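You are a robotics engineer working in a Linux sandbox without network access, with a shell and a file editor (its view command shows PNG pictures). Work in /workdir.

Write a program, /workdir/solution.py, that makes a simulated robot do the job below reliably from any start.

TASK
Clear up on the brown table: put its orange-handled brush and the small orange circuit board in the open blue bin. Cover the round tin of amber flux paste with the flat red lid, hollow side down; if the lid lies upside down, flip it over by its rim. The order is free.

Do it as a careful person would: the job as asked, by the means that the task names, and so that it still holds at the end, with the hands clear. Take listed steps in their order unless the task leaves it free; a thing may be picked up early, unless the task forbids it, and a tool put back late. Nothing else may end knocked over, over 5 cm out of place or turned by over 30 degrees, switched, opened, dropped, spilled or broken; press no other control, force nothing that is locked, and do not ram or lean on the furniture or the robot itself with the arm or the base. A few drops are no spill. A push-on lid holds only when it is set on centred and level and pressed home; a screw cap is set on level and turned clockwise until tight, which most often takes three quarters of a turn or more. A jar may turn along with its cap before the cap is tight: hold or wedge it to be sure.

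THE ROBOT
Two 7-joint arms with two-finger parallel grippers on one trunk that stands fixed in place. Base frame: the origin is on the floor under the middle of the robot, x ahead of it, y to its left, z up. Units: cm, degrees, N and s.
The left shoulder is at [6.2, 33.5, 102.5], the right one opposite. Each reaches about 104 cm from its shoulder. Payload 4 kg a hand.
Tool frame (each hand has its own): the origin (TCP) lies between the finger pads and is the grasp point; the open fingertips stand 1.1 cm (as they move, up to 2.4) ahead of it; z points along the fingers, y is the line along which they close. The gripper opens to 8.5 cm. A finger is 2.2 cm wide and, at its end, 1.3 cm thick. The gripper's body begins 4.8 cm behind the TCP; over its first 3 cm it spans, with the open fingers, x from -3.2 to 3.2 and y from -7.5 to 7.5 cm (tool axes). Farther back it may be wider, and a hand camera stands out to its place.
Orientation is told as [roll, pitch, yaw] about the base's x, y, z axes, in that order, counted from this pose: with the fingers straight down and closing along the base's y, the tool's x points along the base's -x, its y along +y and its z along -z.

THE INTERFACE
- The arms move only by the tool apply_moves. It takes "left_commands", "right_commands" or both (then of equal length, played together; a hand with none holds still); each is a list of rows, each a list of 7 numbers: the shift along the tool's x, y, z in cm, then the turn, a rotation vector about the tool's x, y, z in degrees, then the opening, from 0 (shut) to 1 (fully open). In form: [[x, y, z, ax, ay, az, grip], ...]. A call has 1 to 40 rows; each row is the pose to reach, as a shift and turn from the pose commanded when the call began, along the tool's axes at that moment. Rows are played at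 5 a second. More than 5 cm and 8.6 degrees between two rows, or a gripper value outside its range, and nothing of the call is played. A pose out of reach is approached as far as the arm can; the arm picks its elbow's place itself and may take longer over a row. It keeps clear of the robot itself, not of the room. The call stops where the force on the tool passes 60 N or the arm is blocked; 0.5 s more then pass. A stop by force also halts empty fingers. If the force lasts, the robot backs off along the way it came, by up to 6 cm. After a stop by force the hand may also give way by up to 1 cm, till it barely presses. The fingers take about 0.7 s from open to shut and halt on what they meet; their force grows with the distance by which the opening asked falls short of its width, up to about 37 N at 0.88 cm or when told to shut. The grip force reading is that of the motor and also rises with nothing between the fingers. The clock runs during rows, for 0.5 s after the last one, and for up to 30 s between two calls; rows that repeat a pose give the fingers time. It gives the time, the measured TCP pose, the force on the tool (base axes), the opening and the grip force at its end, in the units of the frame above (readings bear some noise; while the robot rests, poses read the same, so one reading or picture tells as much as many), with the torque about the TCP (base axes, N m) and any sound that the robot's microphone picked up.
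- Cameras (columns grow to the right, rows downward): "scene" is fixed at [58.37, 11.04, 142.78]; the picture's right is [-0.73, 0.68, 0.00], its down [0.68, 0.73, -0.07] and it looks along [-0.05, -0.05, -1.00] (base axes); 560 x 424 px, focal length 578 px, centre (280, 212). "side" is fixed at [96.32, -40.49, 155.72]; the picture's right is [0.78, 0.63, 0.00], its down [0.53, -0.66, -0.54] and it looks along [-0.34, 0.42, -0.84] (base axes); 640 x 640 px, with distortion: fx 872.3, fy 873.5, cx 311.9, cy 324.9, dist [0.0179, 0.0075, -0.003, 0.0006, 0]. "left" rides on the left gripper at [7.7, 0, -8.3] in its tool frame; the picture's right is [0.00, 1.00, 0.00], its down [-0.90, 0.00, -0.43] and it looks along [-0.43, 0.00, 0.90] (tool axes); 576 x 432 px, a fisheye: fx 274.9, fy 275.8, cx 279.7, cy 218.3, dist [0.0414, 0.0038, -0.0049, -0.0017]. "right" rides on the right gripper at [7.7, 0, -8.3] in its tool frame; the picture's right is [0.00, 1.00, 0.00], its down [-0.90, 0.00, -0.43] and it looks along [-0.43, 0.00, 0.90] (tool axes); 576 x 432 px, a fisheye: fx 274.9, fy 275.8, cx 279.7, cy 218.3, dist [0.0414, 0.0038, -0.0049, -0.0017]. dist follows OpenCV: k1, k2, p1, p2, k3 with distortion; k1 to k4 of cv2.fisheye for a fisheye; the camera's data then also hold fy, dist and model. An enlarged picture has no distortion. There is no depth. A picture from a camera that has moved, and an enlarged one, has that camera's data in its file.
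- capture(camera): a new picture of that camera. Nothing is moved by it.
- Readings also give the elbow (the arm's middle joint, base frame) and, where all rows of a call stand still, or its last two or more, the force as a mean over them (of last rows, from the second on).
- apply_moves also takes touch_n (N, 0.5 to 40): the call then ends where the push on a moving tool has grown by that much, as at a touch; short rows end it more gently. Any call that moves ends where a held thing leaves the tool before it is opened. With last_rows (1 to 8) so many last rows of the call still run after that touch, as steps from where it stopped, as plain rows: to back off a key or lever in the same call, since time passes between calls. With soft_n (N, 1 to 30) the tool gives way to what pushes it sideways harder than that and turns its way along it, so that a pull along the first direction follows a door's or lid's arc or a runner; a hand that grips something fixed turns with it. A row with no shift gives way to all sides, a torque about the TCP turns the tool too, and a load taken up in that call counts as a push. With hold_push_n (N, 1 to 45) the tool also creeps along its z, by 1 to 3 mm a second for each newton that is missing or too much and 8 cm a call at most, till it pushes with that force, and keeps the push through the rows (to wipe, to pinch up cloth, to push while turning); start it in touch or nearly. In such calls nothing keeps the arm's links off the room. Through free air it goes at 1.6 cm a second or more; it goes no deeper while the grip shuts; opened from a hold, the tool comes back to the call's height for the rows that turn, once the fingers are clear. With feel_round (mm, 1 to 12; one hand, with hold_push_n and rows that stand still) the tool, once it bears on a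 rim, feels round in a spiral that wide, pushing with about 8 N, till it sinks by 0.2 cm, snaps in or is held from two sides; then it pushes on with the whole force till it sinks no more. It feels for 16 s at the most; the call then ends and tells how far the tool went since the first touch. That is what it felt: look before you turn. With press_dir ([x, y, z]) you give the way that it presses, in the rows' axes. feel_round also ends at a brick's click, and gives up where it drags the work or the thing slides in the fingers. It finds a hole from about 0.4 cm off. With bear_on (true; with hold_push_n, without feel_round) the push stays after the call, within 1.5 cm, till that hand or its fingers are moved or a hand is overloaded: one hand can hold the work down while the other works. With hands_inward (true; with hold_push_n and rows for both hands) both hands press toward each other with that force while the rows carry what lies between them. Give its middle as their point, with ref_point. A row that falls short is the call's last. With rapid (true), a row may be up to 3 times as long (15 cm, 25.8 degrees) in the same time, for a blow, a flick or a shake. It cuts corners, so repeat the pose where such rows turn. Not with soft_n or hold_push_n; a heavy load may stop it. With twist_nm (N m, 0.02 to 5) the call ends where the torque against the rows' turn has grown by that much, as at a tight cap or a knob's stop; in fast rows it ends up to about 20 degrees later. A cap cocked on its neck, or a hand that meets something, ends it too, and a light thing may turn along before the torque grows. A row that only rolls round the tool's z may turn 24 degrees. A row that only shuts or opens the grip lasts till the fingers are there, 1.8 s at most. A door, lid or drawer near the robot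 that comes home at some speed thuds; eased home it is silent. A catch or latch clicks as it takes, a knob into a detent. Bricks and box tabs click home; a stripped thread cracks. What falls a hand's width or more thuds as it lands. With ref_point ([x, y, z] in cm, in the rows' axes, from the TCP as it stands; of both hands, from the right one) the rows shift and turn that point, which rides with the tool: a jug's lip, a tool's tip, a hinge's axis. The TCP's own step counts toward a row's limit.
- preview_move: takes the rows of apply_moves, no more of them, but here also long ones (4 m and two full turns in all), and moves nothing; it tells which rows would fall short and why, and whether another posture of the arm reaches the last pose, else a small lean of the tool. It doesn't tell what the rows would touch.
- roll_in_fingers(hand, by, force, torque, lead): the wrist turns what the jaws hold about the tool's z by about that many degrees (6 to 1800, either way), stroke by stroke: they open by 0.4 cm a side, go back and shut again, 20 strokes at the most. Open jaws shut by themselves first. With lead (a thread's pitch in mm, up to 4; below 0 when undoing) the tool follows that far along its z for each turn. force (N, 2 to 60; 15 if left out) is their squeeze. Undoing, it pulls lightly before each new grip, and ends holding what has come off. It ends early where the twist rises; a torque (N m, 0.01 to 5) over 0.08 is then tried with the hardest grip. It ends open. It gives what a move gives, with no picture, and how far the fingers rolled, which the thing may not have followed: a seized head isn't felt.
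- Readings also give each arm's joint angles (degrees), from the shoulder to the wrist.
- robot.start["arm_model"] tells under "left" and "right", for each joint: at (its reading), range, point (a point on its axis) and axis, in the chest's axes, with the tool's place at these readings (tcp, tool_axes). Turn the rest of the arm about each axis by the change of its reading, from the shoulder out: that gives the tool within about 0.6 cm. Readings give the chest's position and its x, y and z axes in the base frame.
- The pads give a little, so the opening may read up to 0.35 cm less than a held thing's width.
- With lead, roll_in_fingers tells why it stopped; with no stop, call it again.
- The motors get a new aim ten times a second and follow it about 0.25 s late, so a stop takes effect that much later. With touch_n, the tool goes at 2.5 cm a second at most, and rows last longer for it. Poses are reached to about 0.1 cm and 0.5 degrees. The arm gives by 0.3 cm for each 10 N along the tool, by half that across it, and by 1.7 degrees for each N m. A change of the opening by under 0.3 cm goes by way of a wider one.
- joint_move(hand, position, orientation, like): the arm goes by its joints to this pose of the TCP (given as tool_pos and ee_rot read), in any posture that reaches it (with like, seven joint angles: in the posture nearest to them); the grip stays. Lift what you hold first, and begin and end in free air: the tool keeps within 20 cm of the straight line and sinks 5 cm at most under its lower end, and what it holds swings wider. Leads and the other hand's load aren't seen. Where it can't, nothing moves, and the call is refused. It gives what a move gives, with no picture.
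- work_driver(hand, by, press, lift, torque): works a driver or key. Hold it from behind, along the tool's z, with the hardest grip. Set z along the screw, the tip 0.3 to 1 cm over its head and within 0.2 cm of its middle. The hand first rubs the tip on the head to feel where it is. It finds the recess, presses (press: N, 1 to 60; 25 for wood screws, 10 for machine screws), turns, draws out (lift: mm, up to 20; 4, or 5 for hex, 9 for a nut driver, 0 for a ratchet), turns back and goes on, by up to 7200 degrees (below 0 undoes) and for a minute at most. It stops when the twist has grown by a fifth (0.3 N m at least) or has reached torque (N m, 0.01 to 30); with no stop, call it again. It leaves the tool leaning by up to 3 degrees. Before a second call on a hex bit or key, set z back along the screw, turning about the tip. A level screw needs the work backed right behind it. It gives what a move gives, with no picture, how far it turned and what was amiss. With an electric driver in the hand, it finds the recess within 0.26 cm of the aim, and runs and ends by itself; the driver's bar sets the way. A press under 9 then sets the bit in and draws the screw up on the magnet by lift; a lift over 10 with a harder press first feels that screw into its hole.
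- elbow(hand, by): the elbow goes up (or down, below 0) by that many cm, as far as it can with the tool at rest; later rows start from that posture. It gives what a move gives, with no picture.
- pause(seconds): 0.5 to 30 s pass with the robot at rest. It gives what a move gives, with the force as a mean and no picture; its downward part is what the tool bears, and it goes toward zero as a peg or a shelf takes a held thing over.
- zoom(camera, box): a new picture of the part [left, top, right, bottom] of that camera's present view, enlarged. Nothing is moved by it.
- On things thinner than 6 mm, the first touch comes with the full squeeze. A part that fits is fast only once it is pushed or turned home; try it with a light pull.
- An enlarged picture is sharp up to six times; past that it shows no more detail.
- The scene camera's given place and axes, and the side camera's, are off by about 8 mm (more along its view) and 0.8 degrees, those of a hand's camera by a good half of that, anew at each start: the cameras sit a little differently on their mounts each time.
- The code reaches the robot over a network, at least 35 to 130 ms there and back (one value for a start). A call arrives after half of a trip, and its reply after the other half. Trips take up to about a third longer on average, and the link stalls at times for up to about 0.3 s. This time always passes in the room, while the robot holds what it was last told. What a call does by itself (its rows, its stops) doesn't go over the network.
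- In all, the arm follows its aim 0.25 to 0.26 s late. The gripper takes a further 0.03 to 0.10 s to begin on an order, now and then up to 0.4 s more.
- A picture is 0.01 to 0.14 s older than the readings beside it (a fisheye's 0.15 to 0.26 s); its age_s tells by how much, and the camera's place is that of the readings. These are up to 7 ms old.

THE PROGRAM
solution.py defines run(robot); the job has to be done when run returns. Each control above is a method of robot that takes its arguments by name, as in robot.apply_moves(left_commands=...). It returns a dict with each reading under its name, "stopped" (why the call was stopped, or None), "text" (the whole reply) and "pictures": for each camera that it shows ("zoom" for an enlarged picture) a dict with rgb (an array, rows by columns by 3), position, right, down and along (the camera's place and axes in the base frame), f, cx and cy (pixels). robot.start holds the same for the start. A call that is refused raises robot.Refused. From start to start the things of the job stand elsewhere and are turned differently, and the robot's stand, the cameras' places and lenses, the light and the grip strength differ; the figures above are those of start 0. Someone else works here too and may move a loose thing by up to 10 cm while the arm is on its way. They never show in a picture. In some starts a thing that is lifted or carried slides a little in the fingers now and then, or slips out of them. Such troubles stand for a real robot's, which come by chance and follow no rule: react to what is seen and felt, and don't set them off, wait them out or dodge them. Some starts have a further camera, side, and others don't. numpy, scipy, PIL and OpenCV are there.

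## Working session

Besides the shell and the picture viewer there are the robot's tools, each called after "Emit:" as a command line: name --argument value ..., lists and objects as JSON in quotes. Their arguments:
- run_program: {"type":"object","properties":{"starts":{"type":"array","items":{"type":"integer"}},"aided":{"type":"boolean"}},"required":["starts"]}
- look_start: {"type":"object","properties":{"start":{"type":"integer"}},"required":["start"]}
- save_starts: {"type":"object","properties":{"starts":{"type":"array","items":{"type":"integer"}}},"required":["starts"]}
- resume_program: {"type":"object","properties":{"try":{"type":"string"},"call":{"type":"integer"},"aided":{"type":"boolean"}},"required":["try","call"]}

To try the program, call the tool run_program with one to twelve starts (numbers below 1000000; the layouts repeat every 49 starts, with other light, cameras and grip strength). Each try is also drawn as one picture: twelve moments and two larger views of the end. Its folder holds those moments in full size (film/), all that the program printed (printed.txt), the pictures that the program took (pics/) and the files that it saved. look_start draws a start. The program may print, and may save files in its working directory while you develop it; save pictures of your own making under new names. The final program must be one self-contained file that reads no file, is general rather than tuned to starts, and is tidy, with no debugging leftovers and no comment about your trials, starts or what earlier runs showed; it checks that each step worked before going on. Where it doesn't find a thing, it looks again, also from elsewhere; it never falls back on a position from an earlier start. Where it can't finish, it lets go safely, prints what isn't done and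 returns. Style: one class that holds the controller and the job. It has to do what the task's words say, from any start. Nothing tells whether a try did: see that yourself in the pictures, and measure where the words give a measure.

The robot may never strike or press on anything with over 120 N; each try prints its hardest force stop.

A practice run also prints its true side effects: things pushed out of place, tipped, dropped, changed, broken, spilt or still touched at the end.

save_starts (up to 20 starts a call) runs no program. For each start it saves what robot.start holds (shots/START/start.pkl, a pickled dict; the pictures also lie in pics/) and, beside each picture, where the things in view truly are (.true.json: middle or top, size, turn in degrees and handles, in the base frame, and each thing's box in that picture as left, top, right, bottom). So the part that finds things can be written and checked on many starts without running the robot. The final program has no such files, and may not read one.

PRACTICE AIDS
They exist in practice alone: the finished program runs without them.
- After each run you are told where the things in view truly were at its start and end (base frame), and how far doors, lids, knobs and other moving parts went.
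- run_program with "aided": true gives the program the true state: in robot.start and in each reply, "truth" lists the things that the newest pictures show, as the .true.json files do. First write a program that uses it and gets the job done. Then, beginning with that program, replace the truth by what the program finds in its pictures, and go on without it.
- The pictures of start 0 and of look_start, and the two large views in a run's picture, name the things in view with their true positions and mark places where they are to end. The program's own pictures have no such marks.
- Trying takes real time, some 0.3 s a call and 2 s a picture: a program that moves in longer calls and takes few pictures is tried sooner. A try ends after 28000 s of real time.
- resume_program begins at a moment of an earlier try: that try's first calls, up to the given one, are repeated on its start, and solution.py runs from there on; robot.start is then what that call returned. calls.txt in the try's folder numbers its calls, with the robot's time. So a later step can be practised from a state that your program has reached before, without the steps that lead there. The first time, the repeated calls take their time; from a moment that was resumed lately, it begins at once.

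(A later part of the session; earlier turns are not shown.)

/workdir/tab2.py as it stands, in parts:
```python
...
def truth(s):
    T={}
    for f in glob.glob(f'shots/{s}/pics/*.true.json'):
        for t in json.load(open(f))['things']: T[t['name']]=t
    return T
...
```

View /workdir/v1.png

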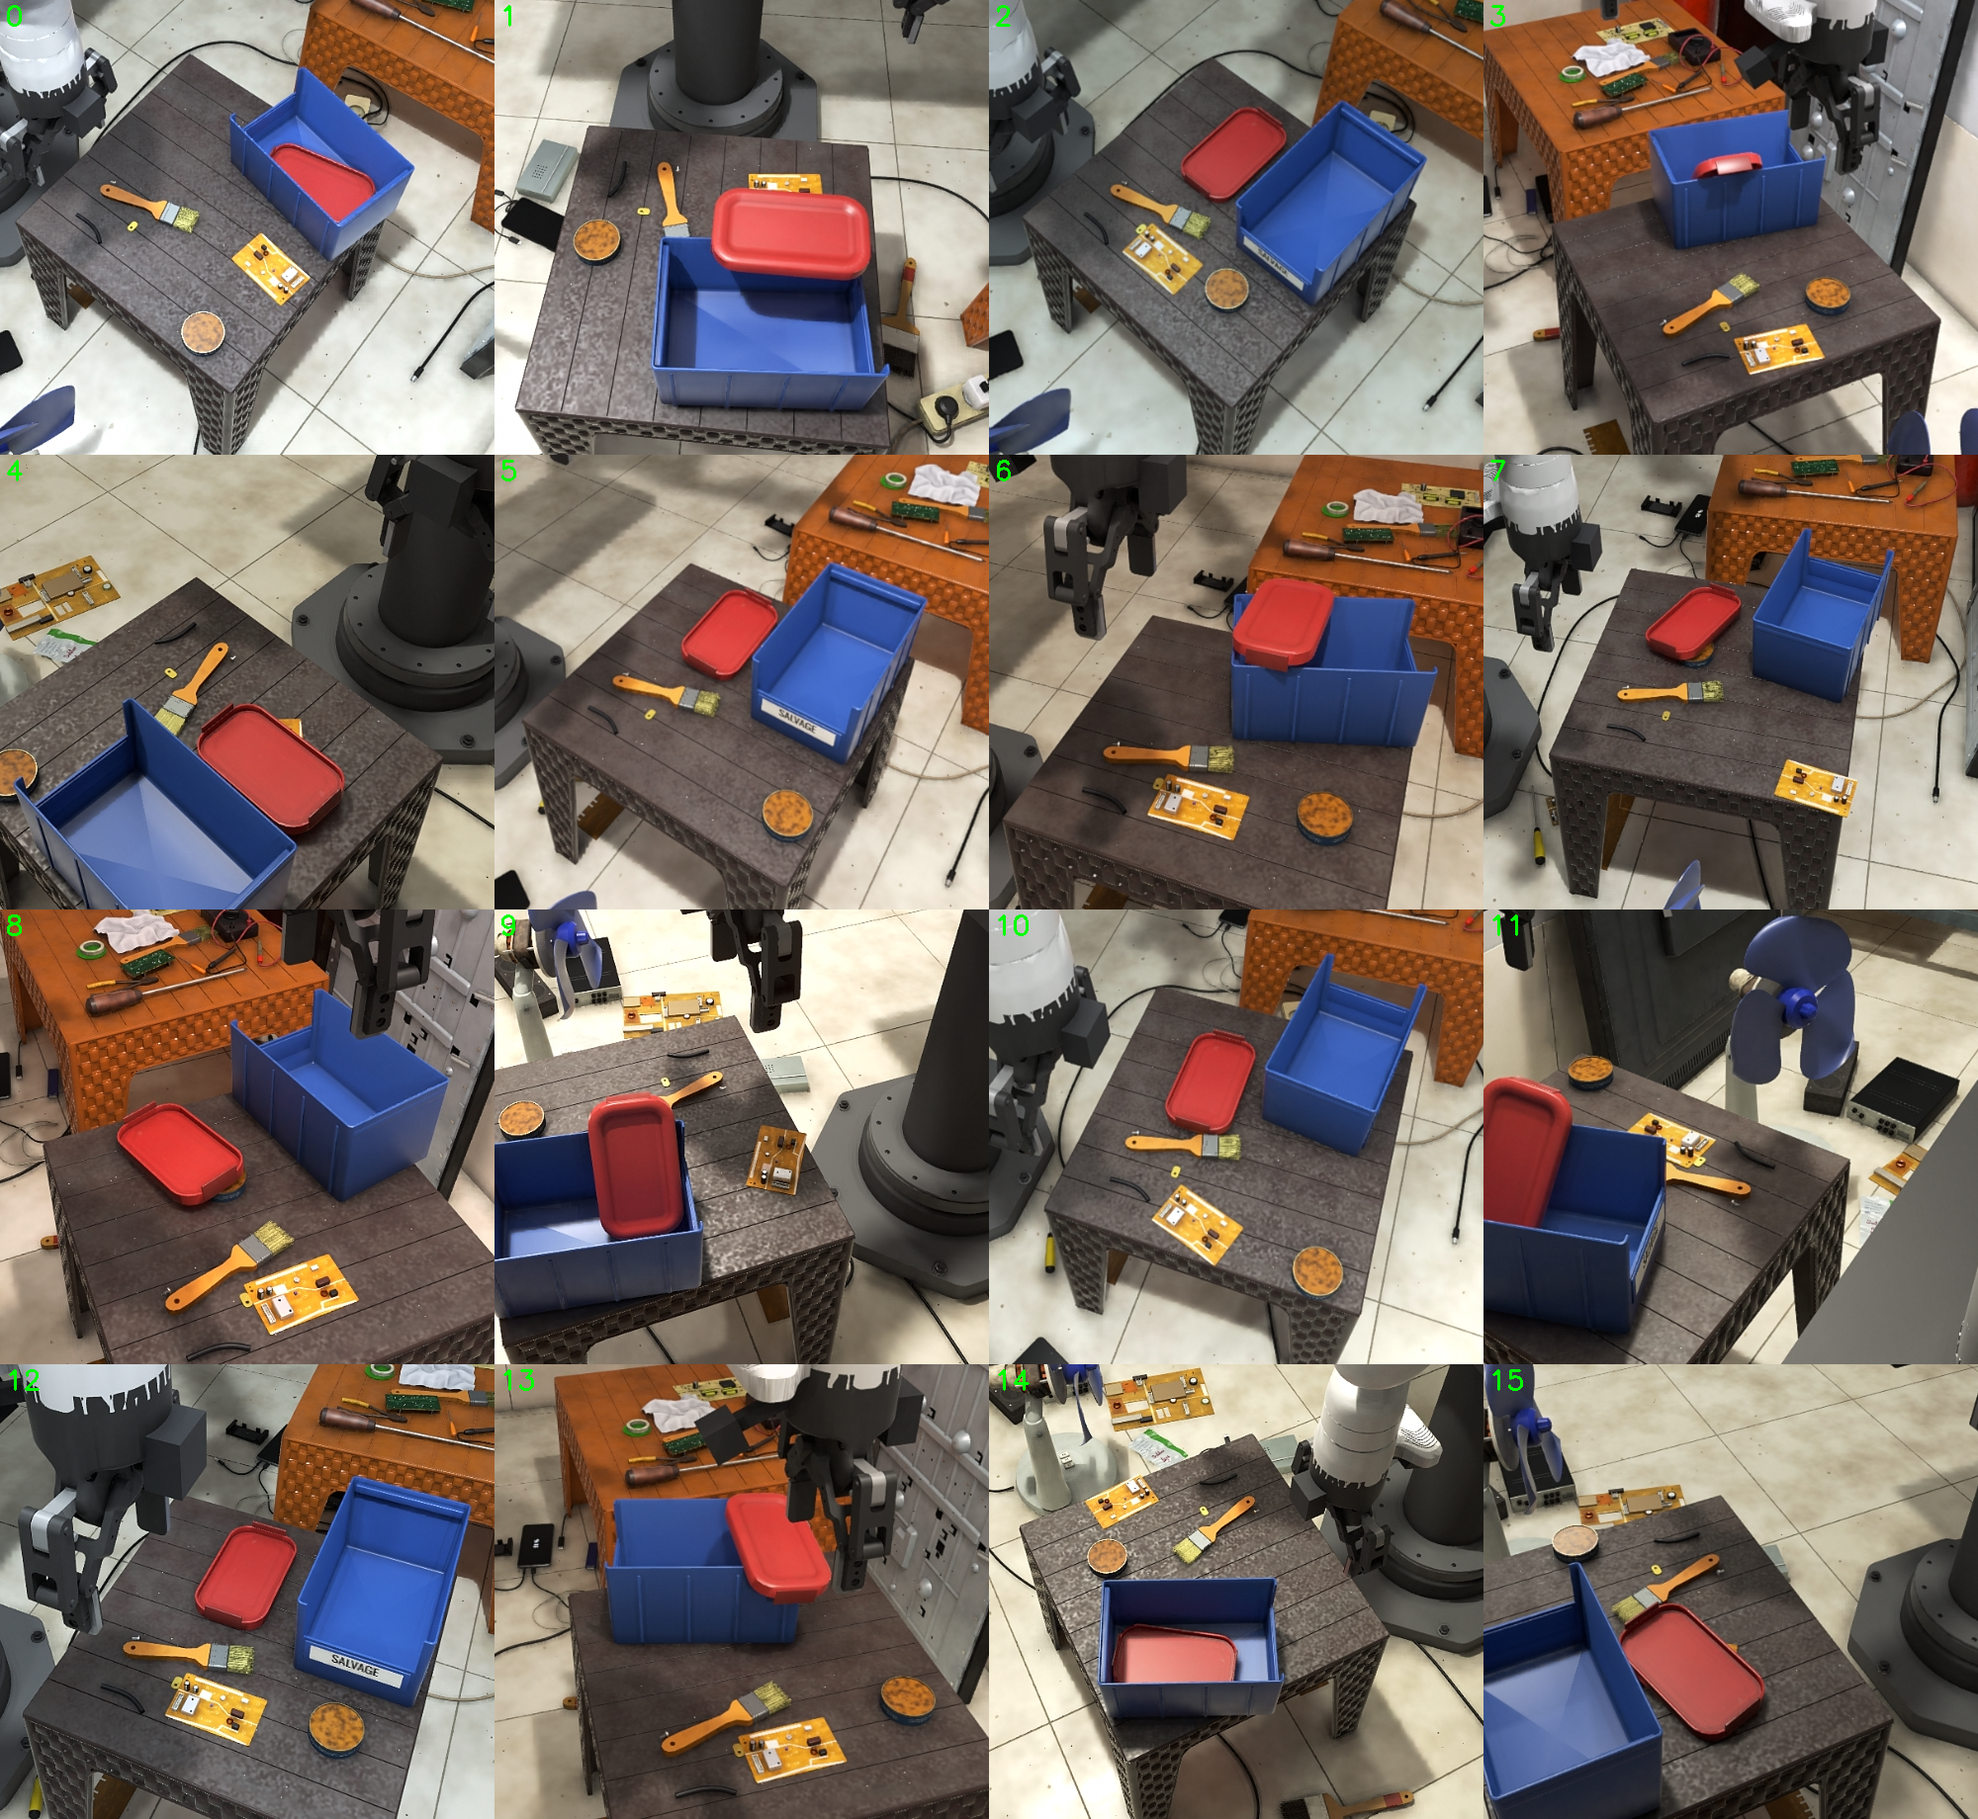

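View /workdir/v4.png

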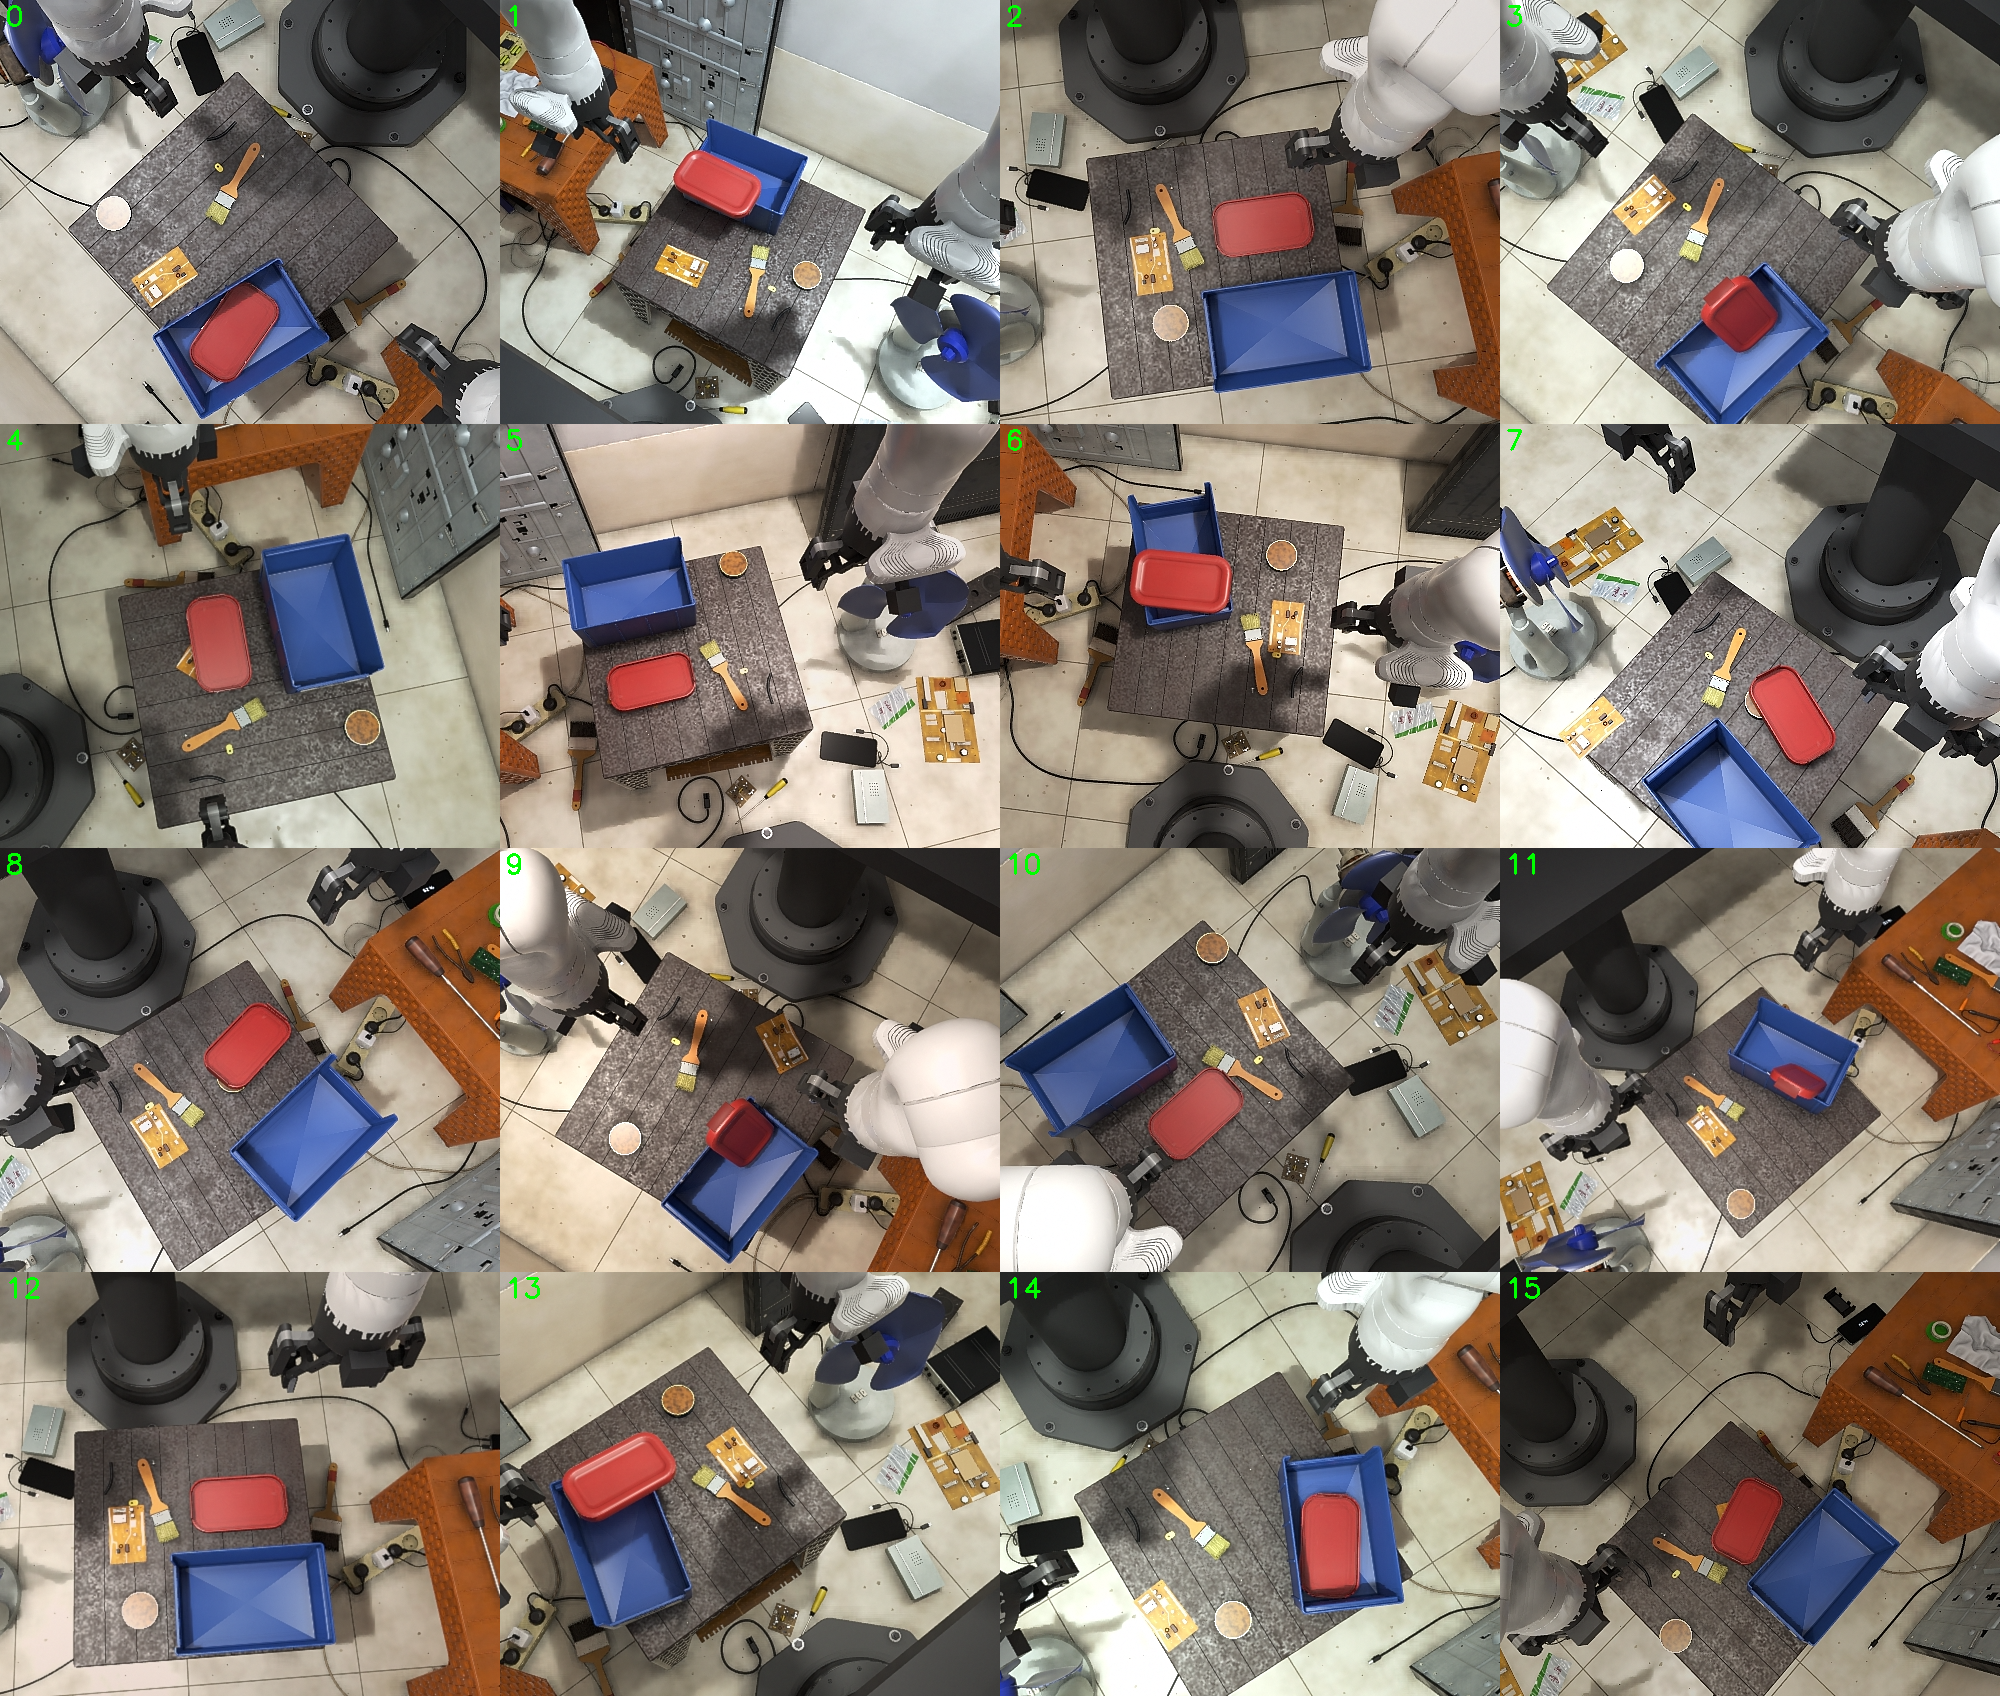

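```bash
mkdir -p /workdir/dev; cd /workdir; cat > dev/lib0.py <<'E'
import numpy as np, cv2, pickle, time
from scipy.spatial.transform import Rotation as Rot
R0=np.diag([-1.,1.,-1.])
def unit(v):
    v=np.asarray(v,float); return v/np.linalg.norm(v)
def rpy2R(r): return Rot.from_euler('xyz',r,degrees=True).as_matrix()@R0
def R2rpy(R): return Rot.from_matrix(R@R0).as_euler('xyz',degrees=True)
def rotv(a,deg): return Rot.from_rotvec(unit(a)*np.radians(deg)).as_matrix()
def frame(z,y):
    z=unit(z); y=np.asarray(y,float); y=unit(y-z*(y@z)); return np.column_stack([np.cross(y,z),y,z])
def project(cam,P):
    d=np.atleast_2d(P)-cam['position']
    x,y,z=d@cam['right'],d@cam['down'],d@cam['along']
    if cam.get('model')=='fisheye':
        r=np.hypot(x,y)+1e-12; th=np.arctan2(r,z); k=cam['dist']
        s=th*(1+k[0]*th**2+k[1]*th**4+k[2]*th**6+k[3]*th**8)/r
        a,b=x*s,y*s
    else:
        a,b=x/z,y/z
    return np.column_stack([cam['cx']+cam['f']*a,cam['cy']+cam.get('fy',cam['f'])*b])
class Dev:
    def __init__(s,robot):
        s.r=robot; s.last=robot.start; s.truth={}; s.n=0
        s.grip={h:min(1,s.last[h+'_grip_width']/8.5) for h in ('left','right')}
        s.take(robot.start)
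    def take(s,o):
        if 'left_tool_pos' in o: s.last=o
        for t in (o.get('truth') or []):
            s.truth[t['name']]=t
        return o
    def pose(s,h): return np.array(s.last[h+'_tool_pos'],float), rpy2R(s.last[h+'_ee_rot'])
    def rows(s,h,way,step=4.0,turn=8.0):
        p0,Rr=s.pose(h); p,R,g=p0,Rr,s.grip[h]; rows=[]
        for (p1,R1,g1) in way:
            p1=p if p1 is None else np.asarray(p1,float); R1=R if R1 is None else R1; g1=g if g1 is None else g1
            rv=Rot.from_matrix(R.T@R1).as_rotvec()
            n=max(1,int(np.ceil(max(np.linalg.norm(p1-p)/step,np.degrees(np.linalg.norm(rv))/turn))))
            for i in range(1,n+1):
                u=i/n; Ri=R@Rot.from_rotvec(rv*u).as_matrix()
                rows.append([*(Rr.T@(p+(p1-p)*u-p0)),*Rot.from_matrix(Rr.T@Ri).as_rotvec(degrees=True),g+(g1-g)*u])
            p,R,g=p1,R1,g1
        return [[float(v) for v in r] for r in rows],g
    def path(s,h,way,step=4.0,turn=8.0,**kw):
        rows,g=s.rows(h,way,step,turn)
        o=s.take(s.r.apply_moves(**{h+'_commands':rows},**kw)); s.grip[h]=g
        if o['stopped']: print('STOP',o['stopped'])
        return o
    def move(s,h,p=None,R=None,g=None,**kw): return s.path(h,[(p,R,g)],**kw)
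    def jmove(s,h,p,R,like=None):
        kw={} if like is None else {'like':[float(x) for x in like]}
        return s.take(s.r.joint_move(hand=h,position=[float(x) for x in p],orientation=[float(x) for x in R2rpy(R)],**kw))
    def zoom(s,c,box): 
        o=s.r.zoom(camera=c,box=[int(b) for b in box]); s.take(o); return o['pictures']['zoom']
    def cap(s,c):
        o=s.r.capture(camera=c); s.take(o); return o['pictures'][c]
    def zoom_at(s,c,P,half):
        cam=s.cap(c); u=project(cam,P)[0]; H,W=cam['rgb'].shape[:2]
        return s.zoom(c,[max(0,u[0]-half),max(0,u[1]-half*.75),min(W,u[0]+half),min(H,u[1]+half*.75)])
    def show(s,h,tag=''):
        o=s.last; print(tag,h,'t',o['t'],o[h+'_tool_pos'],o[h+'_ee_rot'],'w',o[h+'_grip_width'],'gf',o[h+'_grasp_force'],'F',o[h+'_force'],'T',o[h+'_ft_torque'],'q',o[h+'_joint angles'])
    def lid(s,tag=''):
        t=s.truth.get('lid'); print(tag,'lid',t and (t['centre'],t['yaw'],t['tilt'],t['foot_top_z']))
E
cat > dev/e1.py <<'E'
def run(robot):
    d=Dev(robot)
    print(robot.start['truth'])
    L=np.array(d.truth['lid']['centre'])
    h='left'
    # look from several directions
    for tilt,dist in ((0,14),(45,14),(62,14)):
        a=np.array([np.sin(np.radians(tilt)),0,-np.cos(np.radians(tilt))])   # camera axis
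        R=rotv([0,1,0],-(tilt-25.5))@R0
        campos=L-a*(dist+6)
        p=campos-R@np.array([7.7,0,-8.3])
        o=d.move(h,p,R)
        print(o['text']); print(list(o['pictures']))
        d.show(h)
        z=d.zoom_at(h,L,140); print({k:(v if k!='rgb' else v.shape) for k,v in z.items()})
        z=d.zoom_at(h,L+[0,6,0],60); print({k:(v if k!='rgb' else v.shape) for k,v in z.items()})
    print(robot.preview_move(left_commands=[[0,0,-10,0,0,0,1],[-80,0,10,0,0,0,1]]))
E
cat > mk.sh <<'E'
cat dev/lib0.py dev/$1.py > solution.py
E
sh mk.sh e1
```

```text
(no output)
```

Emit:
run_program --starts '[2,19]' --aided true

```text
start 2: the program ran to its end; ended at 7 s after 16 calls; force stops 0; side effects: none; picture: runs/004_start2/film.png
truly, at the start (base frame, cm): flat brush middle [49.1, 2.7, 38.5], turned 16.0 degrees; parts bin middle [68.5, 17.5, 44.2], turned 0.0 degrees; audio board middle [55.1, -2.5, 38.7], turned -89.0 degrees; lid middle [51.1, 17.5, 38.8], turned -90.0 degrees; tin of flux paste middle [65.5, -0.3, 38.8], turned 111.0 degrees; piece of sleeving middle [44.7, -5.4, 38.3]; brass lug middle [49.5, -1.2, 38.1], turned -89.0 degrees; brown table middle [55.9, 9.1, 19.0], turned -90.0 degrees; fan rotor middle [56.3, -38.0, 39.4], turned to -0.0 degrees (shut 0.0, open 360.0)
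truly, at the end (base frame, cm): flat brush middle [49.1, 2.7, 38.5], turned 16.0 degrees; parts bin middle [68.5, 17.5, 44.2], turned 0.0 degrees; audio board middle [55.1, -2.5, 38.7], turned -89.0 degrees; lid middle [51.1, 17.5, 38.8], turned -90.0 degrees; tin of flux paste middle [65.5, -0.3, 38.8], turned 111.0 degrees; screw middle [42.2, 2.6, 38.3], turned -170.0 degrees; brown table middle [55.9, 9.1, 19.0], turned -90.0 degrees; brass lug middle [49.5, -1.2, 38.1], turned -89.0 degrees; piece of sleeving middle [44.7, -5.4, 38.3]; fan rotor middle [56.3, -38.0, 39.4], turned to -0.0 degrees (shut 0.0, open 360.0)
truly, parts that move: fan rotor turns from 0 (shut) to 360 (open) degrees: -0 at the start, -0 to -0 on the way, -0 at the end
 0.0, 1.0]]
[]
 left t 6.6 [44.62, 17.55, 46.14] [-0.1, -36.6, 0.3] w 8.53 gf 0.0 F [-0.2, -0.2, -0.2] T [0.04, 0.0, 0.0] q [69.9, 103.8, 28.7, 115.8, -10.5, -49.5, 107.9]
{'position': array([33.45, 17.47, 48.15]), 'right': array([-0.0046,  1.    , -0.0019]), 'down': array([0.4681, 0.0038, 0.8836]), 'along': array([ 0.8836,  0.0031, -0.4681]), 'f': 497.8, 'cx': 289.5, 'cy': 288.5, 'age_s': 0.192, 'rgb': (576, 576, 3)}
{'position': array([33.45, 17.47, 48.14]), 'right': array([-0.0044,  1.    , -0.0017]), 'down': array([0.4682, 0.0036, 0.8836]), 'along': array([ 0.8836,  0.0031, -0.4682]), 'f': 1193.7, 'cx': -84.3, 'cy': 289.1, 'age_s': 0.18, 'rgb': (576, 576, 3)}
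{'stopped': None, 'text': 'left hand would fall short: row 2 (row 2: joint 4 at its end (1 is at the shoulder); short by 20.0 cm and 0.0 degrees; no clear posture reaches the last pose from here)', 'left hand would fall short': 'row 2 (row 2: joint 4 at its end (1 is at the shoulder); short by 20.0 cm and 0.0 degrees; no clear posture reaches the last pose from here)', 'truth': [{'name': 'flat brush', 'centre': [49.1, 2.7, 38.5], 'size': [15.7, 3.4, 1.1], 'yaw': 16.0, 'tilt': 0, 'foot_top_z': [37.9, 39.1]}, {'name': 'parts bin', 'centre': [68.5, 17.5, 44.2], 'size': [15.0, 23.5, 12.5], 'yaw': 0.0, 'tilt': 0, 'foot_top_z': [38.0, 50.5], 'handles': [[68.5, 6.0, 44.5]]}, {'name': 'audio board', 'centre': [55.1, -2.5, 38.7], 'size': [6.3, 10.2, 1.4], 'yaw': -89.0, 'tilt': 0, 'foot_top_z': [38.0, 39.4]}, {'name': 'lid', 'centre': [51.1, 17.5, 38.8], 'size': [17.0, 9.8, 1.7], 'yaw': -90.0, 'tilt': 180, 'foot_top_z': [38.0, 39.7]}, {'name': 'tin of flux paste', 'centre': [65.5, -0.3, 38.8], 'size': [6.0, 6.0, 1.6], 'yaw': 111.0, 'tilt': 0, 'foot_top_z': [38.0, 39.6]}, {'name': 'screw', 'centre': [42.2, 2.6, 38.3], 'size': [1.0, 0.7, 0.7], 'yaw': -170.0, 'tilt': 12, 'foot_top_z': [37.8, 38.7]}, {'name': 'brown table', 'centre': [55.9, 9.1, 19.0], 'size': [43.4, 43.3, 38.0], 'yaw': -90.0, 'tilt': 0, 'foot_top_z': [0.0, 38.0]}, {'name': 'brass lug', 'centre': [49.5, -1.2, 38.1], 'size': [1.7, 1.0, 0.2], 'yaw': -89.0, 'tilt': 0, 'foot_top_z': [38.0, 38.2]}, {'name': 'piece of sleeving', 'centre': [44.7, -5.4, 38.3], 'corners': [[47.6, -6.4, 38.3], [41.6, -5.1, 38.3], [41.6, -5.1, 38.3], [47.6, -6.4, 38.3]], 'top_z': 38.3}, {'name': 'fan rotor', 'centre': [56.3, -38.0, 39.4], 'moves': 'turns', 'axis': [-0.92, 0.36, 0.17], 'pivot': [56.4, -38.0, 39.4], 'now': -0.0, 'shut_open': [0.0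, 360.0]}], 'pictures': {}}

start 19: the program ran to its end; ended at 9 s after 16 calls; force stops 0; side effects: none; picture: runs/004_start19/film.png
truly, at the start (base frame, cm): flat brush middle [49.1, -2.3, 38.5], turned 16.0 degrees; parts bin middle [64.7, 12.4, 44.2], turned 89.0 degrees; audio board middle [55.1, -7.5, 38.7], turned -89.0 degrees; lid middle [59.3, 12.5, 51.3], turned -90.0 degrees; tin of flux paste middle [72.8, -7.7, 38.8], turned 88.0 degrees; piece of sleeving middle [44.7, -10.4, 38.3]
truly, at the end (base frame, cm): flat brush middle [49.1, -2.3, 38.5], turned 16.0 degrees; parts bin middle [64.7, 12.4, 44.2], turned 89.0 degrees; audio board middle [55.1, -7.5, 38.7], turned -89.0 degrees; lid middle [59.3, 12.5, 51.3], turned -90.0 degrees; tin of flux paste middle [72.8, -7.7, 38.8], turned 88.0 degrees; screw middle [42.2, -2.4, 38.3], turned -170.0 degrees; brass lug middle [49.5, -6.2, 38.1], turned -89.0 degrees; brown table middle [55.9, 4.1, 19.0], turned -90.0 degrees; piece of sleeving middle [44.7, -10.4, 38.3]
.89, 133.99]
left joints allow a turn about the tool's z of: [140.0, -360.0]
chest position: [-0.01, -0.01, 102.49]
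chest axes: [[1.0, 0.0, 0.0], [0.0, 1.0, 0.0], [0.0, 0.0, 1.0]]
[]
 left t 8.1 [52.77, 12.43, 58.67] [0.1, -36.9, -0.3] w 8.51 gf 0.1 F [0.3, -0.2, 0.3] T [-0.01, 0.05, 0.02] q [64.5, 81.7, 36.3, 117.5, 5.4, -35.7, 110.9]
{'position': array([41.59, 12.47, 60.55]), 'right': array([0.0036, 1.    , 0.0023]), 'down': array([ 0.4658, -0.0038,  0.8849]), 'along': array([ 0.8849, -0.0021, -0.4658]), 'f': 497.5, 'cx': 287.1, 'cy': 286.2, 'age_s': 0.202, 'rgb': (576, 576, 3)}
{'position': array([41.59, 12.47, 60.54]), 'right': array([0.0034, 1.    , 0.0025]), 'down': array([ 0.4655, -0.0038,  0.8851]), 'along': array([ 0.8851, -0.0018, -0.4655]), 'f': 1188.2, 'cx': -92.5, 'cy': 289.1, 'age_s': 0.2, 'rgb': (576, 576, 3)}
{'stopped': None, 'text': 'left hand would fall short: row 2 (row 2: joint 4 at its end (1 is at the shoulder); short by 30.5 cm and 0.0 degrees; no clear posture reaches the last pose from here)', 'left hand would fall short': 'row 2 (row 2: joint 4 at its end (1 is at the shoulder); short by 30.5 cm and 0.0 degrees; no clear posture reaches the last pose from here)', 'truth': [{'name': 'flat brush', 'centre': [49.1, -2.3, 38.5], 'size': [15.7, 3.4, 1.1], 'yaw': 16.0, 'tilt': 0, 'foot_top_z': [37.9, 39.1]}, {'name': 'parts bin', 'centre': [64.7, 12.4, 44.2], 'size': [15.0, 23.5, 12.5], 'yaw': 89.0, 'tilt': 0, 'foot_top_z': [38.0, 50.5], 'handles': [[76.2, 12.2, 44.5]]}, {'name': 'audio board', 'centre': [55.1, -7.5, 38.7], 'size': [6.3, 10.2, 1.4], 'yaw': -89.0, 'tilt': 0, 'foot_top_z': [38.0, 39.4]}, {'name': 'lid', 'centre': [59.3, 12.5, 51.3], 'size': [17.0, 9.8, 1.7], 'yaw': -90.0, 'tilt': 0, 'foot_top_z': [50.5, 52.2]}, {'name': 'tin of flux paste', 'centre': [72.8, -7.7, 38.8], 'size': [6.0, 6.0, 1.6], 'yaw': 88.0, 'tilt': 0, 'foot_top_z': [38.0, 39.6]}, {'name':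 'screw', 'centre': [42.2, -2.4, 38.3], 'size': [1.0, 0.7, 0.7], 'yaw': -170.0, 'tilt': 12, 'foot_top_z': [37.8, 38.7]}, {'name': 'brass lug', 'centre': [49.5, -6.2, 38.1], 'size': [1.7, 1.0, 0.2], 'yaw': -89.0, 'tilt': 0, 'foot_top_z': [38.0, 38.2]}, {'name': 'brown table', 'centre': [55.9, 4.1, 19.0], 'size': [43.4, 43.3, 38.0], 'yaw': -90.0, 'tilt': 0, 'foot_top_z': [0.0, 38.0]}, {'name': 'piece of sleeving', 'centre': [44.7, -10.4, 38.3], 'corners': [[47.6, -11.4, 38.3], [41.6, -10.1, 38.3], [41.6, -10.1, 38.3], [47.6, -11.4, 38.3]], 'top_z': 38.3}], 'pictures': {}}
```

```bash
cd /workdir; ls runs/004_start2 runs/004_start2/*/; cat runs/004_start2/calls.txt; grep -v "^\[{" runs/004_start2/printed.txt | head -30; cat > mont.py <<'E'
import sys,cv2,numpy as np
out,cols,sc=sys.argv[1],int(sys.argv[2]),float(sys.argv[3])
ims=[cv2.imread(f) for f in sys.argv[4:]]
ims=[cv2.resize(i,None,fx=sc,fy=sc,interpolation=cv2.INTER_AREA) for i in ims]
H=max(i.shape[0] for i in ims);W=max(i.shape[1] for i in ims)
ims=[cv2.copyMakeBorder(i,0,H-i.shape[0],0,W-i.shape[1],0) for i in ims]
while len(ims)%cols: ims.append(ims[0]*0)
cv2.imwrite(out,np.vstack([np.hstack(ims[i:i+cols]) for i in range(0,len(ims),cols)]))
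E
python3 mont.py v1.png 3 1 runs/004_start2/pics/*zoom*.png;python3 mont.py v2.png 3 1 runs/004_start19/pics/*zoom*.png
```

```text
runs/004_start2:
calls.txt
film
film.png
pics
printed.txt
solution.py

runs/004_start2/film/:
00_0s.png
01_0s.png
02_0s.png
03_5s.png
04_5s.png
05_5s.png
06_5s.png
07_5s.png
08_5s.png
09_7s.png
10_7s.png
11_7s.png

runs/004_start2/pics/:
000_left.json
000_left.png
000_right.json
000_right.png
000_scene.json
000_scene.png
000_side.json
000_side.png
002_left.json
002_left.png
003_zoom.json
003_zoom.png
004_left.json
004_left.png
005_zoom.json
005_zoom.png
008_left.json
008_left.png
009_zoom.json
009_zoom.png
010_left.json
010_left.png
011_zoom.json
011_zoom.png
013_left.json
013_left.png
014_zoom.json
014_zoom.png
015_left.json
015_left.png
016_zoom.json
016_zoom.png
1 2.1 s apply_moves
2 2.2 s capture
3 2.3 s zoom
4 2.3 s capture
5 2.4 s zoom
6 5.1 s apply_moves
7 5.1 s capture
8 5.2 s zoom
9 5.2 s capture
10 5.3 s zoom
11 6.6 s apply_moves
12 6.7 s capture
13 6.7 s zoom
14 6.8 s capture
15 6.8 s zoom
16 6.9 s preview_move
t: 2.1
left_tool_pos: [54.5, 17.51, 47.96]
left_ee_rot: [-0.2, 25.5, -0.2]
left_force: [0.8, -1.2, 0.1]
left_ft_torque: [0.04, 0.08, 0.02]
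left_grip_width: 8.53
left_grasp_force: 0.0
left_joint angles: [4.5, 99.0, -32.0, 39.7, 30.3, 71.6, 155.9]
left_elbow: [47.47, 30.4, 96.39]
right_tool_pos: [51.68, -16.91, 78.79]
right_ee_rot: [0.0, -0.1, -0.1]
right_force: [-0.4, -0.4, -0.9]
right_ft_torque: [-0.04, 0.03, -0.02]
right_grip_width: 8.52
right_grasp_force: 0.0
right_joint angles: [1.5, 46.0, -28.6, 97.1, 29.5, 44.5, 135.8]
right_elbow: [36.27, -32.97, 131.73]
left joints allow a turn about the tool's z of: [20.0, -360.0]
chest position: [0.03, -0.02, 102.46]
chest axes: [[1.0, 0.0, -0.0001], [0.0, 1.0, 0.0], [0.0001, 0.0, 1.0]]
[]
 left t 2.1 [54.5, 17.51, 47.96] [-0.2, 25.5, -0.2] w 8.53 gf 0.0 F [0.8, -1.2, 0.1] T [0.04, 0.08, 0.02] q [4.5, 99.0, -32.0, 39.7, 30.3, 71.6, 155.9]
{'position': array([51.07, 17.51, 58.65]), 'right': array([ 0.0011,  1.    , -0.0029]), 'down': array([ 1.0e+00, -1.1e-03,  6.0e-04]), 'along': array([ 6.0e-04, -2.9e-03, -1.0e+00]), 'f': 497.2, 'cx': 287.1, 'cy': 290.7, 'age_s': 0.204, 'rgb': (576, 576, 3)}
{'position': array([51.03, 17.53, 58.66]), 'right': array([ 0.0014,  1.    , -0.0023]), 'down': array([ 1.    , -0.0014,  0.0012]), 'along': array([ 0.0012, -0.0023, -1.    ]), 'f': 1191.5, 'cx': -88.4, 'cy': 289.1, 'age_s': 0.201, 'rgb': (576, 576, 3)}
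t: 5.1
left_tool_pos: [46.91, 17.46, 47.71]
left_ee_rot: [0.3, -19.5, -0.1]
left_force: [-1.3, -1.7, -0.6]
left_ft_torque: [0.04, -0.11, 0.04]
left_grip_width: 8.53
```

View /workdir/v1.png

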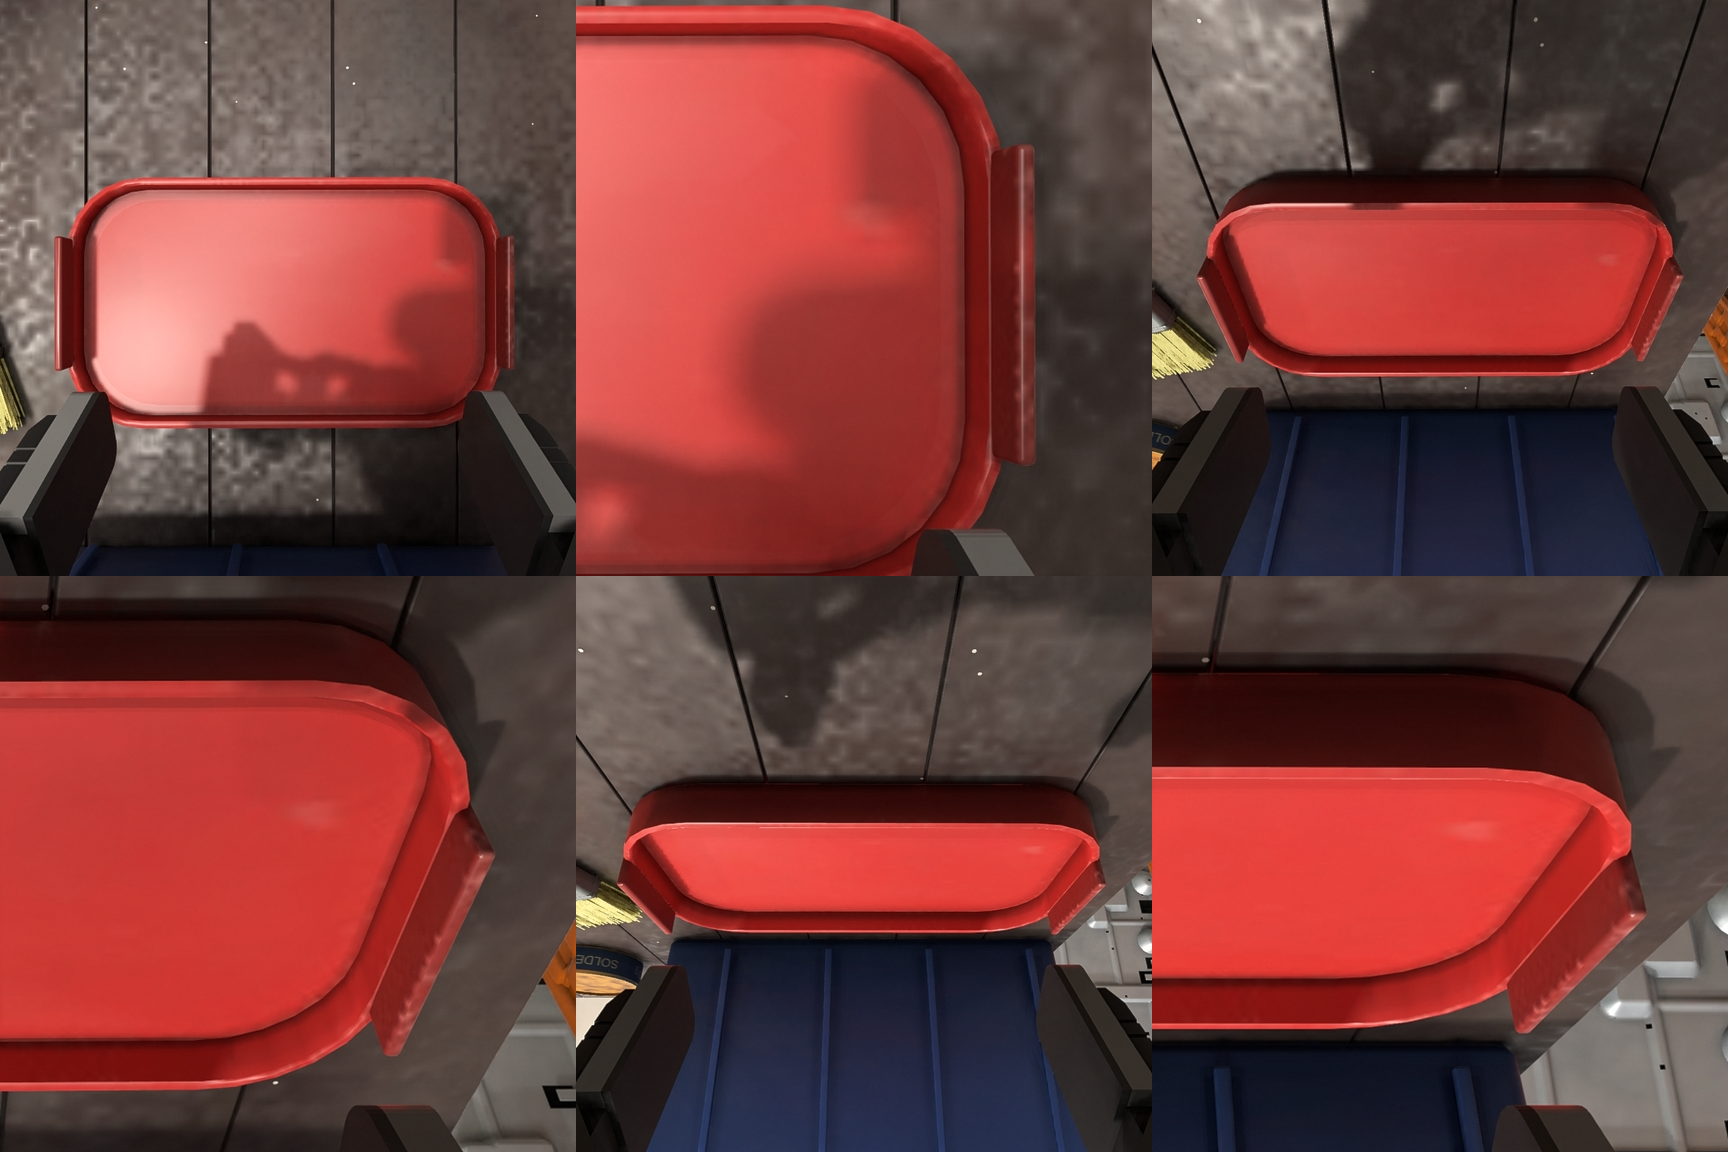

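View /workdir/v2.png

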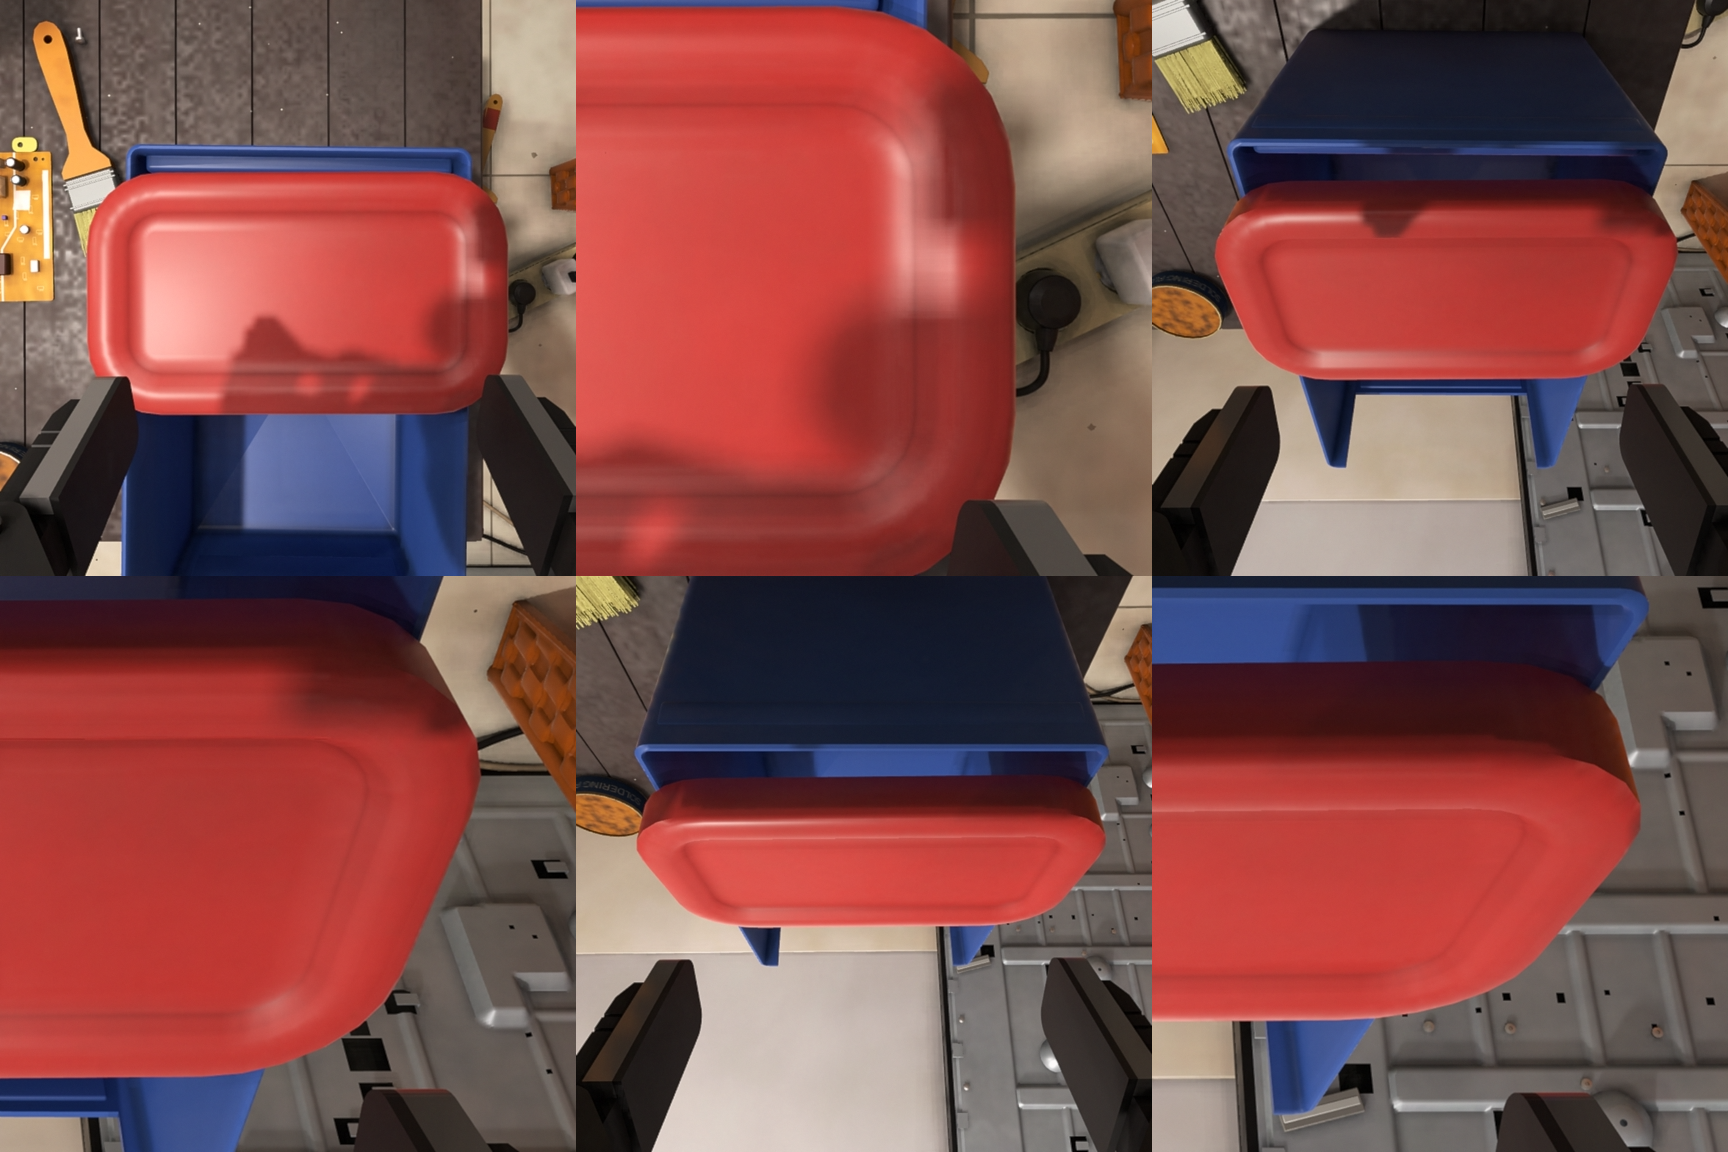

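```bash
cd /workdir; cat > dev/e2.py <<'E'
def run(robot):
    d=Dev(robot)
    out=[]
    # left hand vertical; right camera looks at it horizontally
    pl=np.array([48,18,70.])
    a=np.array([0,1.,0])
    R=frame(rotv([1,0,0],-25.5)@a,[-1,0,0])
    print(R, R@[-0.43,0,0.9])
    cam=pl+[0,-42,10]
    p=cam-R@np.array([7.7,0,-8.3])
    d.move('left',pl,R0)
    print(robot.preview_move(right_commands=d.rows('right',[(p,R,None)])[0])['text'])
    o=d.jmove('right',p,R); d.show('right'); print(o['text'])
    for yaw in (0,-90):
      for g in ((1,0.1) if yaw==0 else (0.1,0.45,0.8,1)):
        d.move('left',pl,rotv([0,0,1],yaw)@R0,g); d.take(robot.pause(seconds=1.0))
        z=d.zoom_at('right',pl+[0,0,9],110); out.append((z,d.pose('left'),d.last['left_grip_width']))
        z=d.zoom_at('right',pl+[0,0,2],50); out.append((z,d.pose('left'),d.last['left_grip_width']))
        d.show('left')
    pickle.dump(out,open('grip.pkl','wb'))
E
sh mk.sh e2
```

```text
(no output)
```

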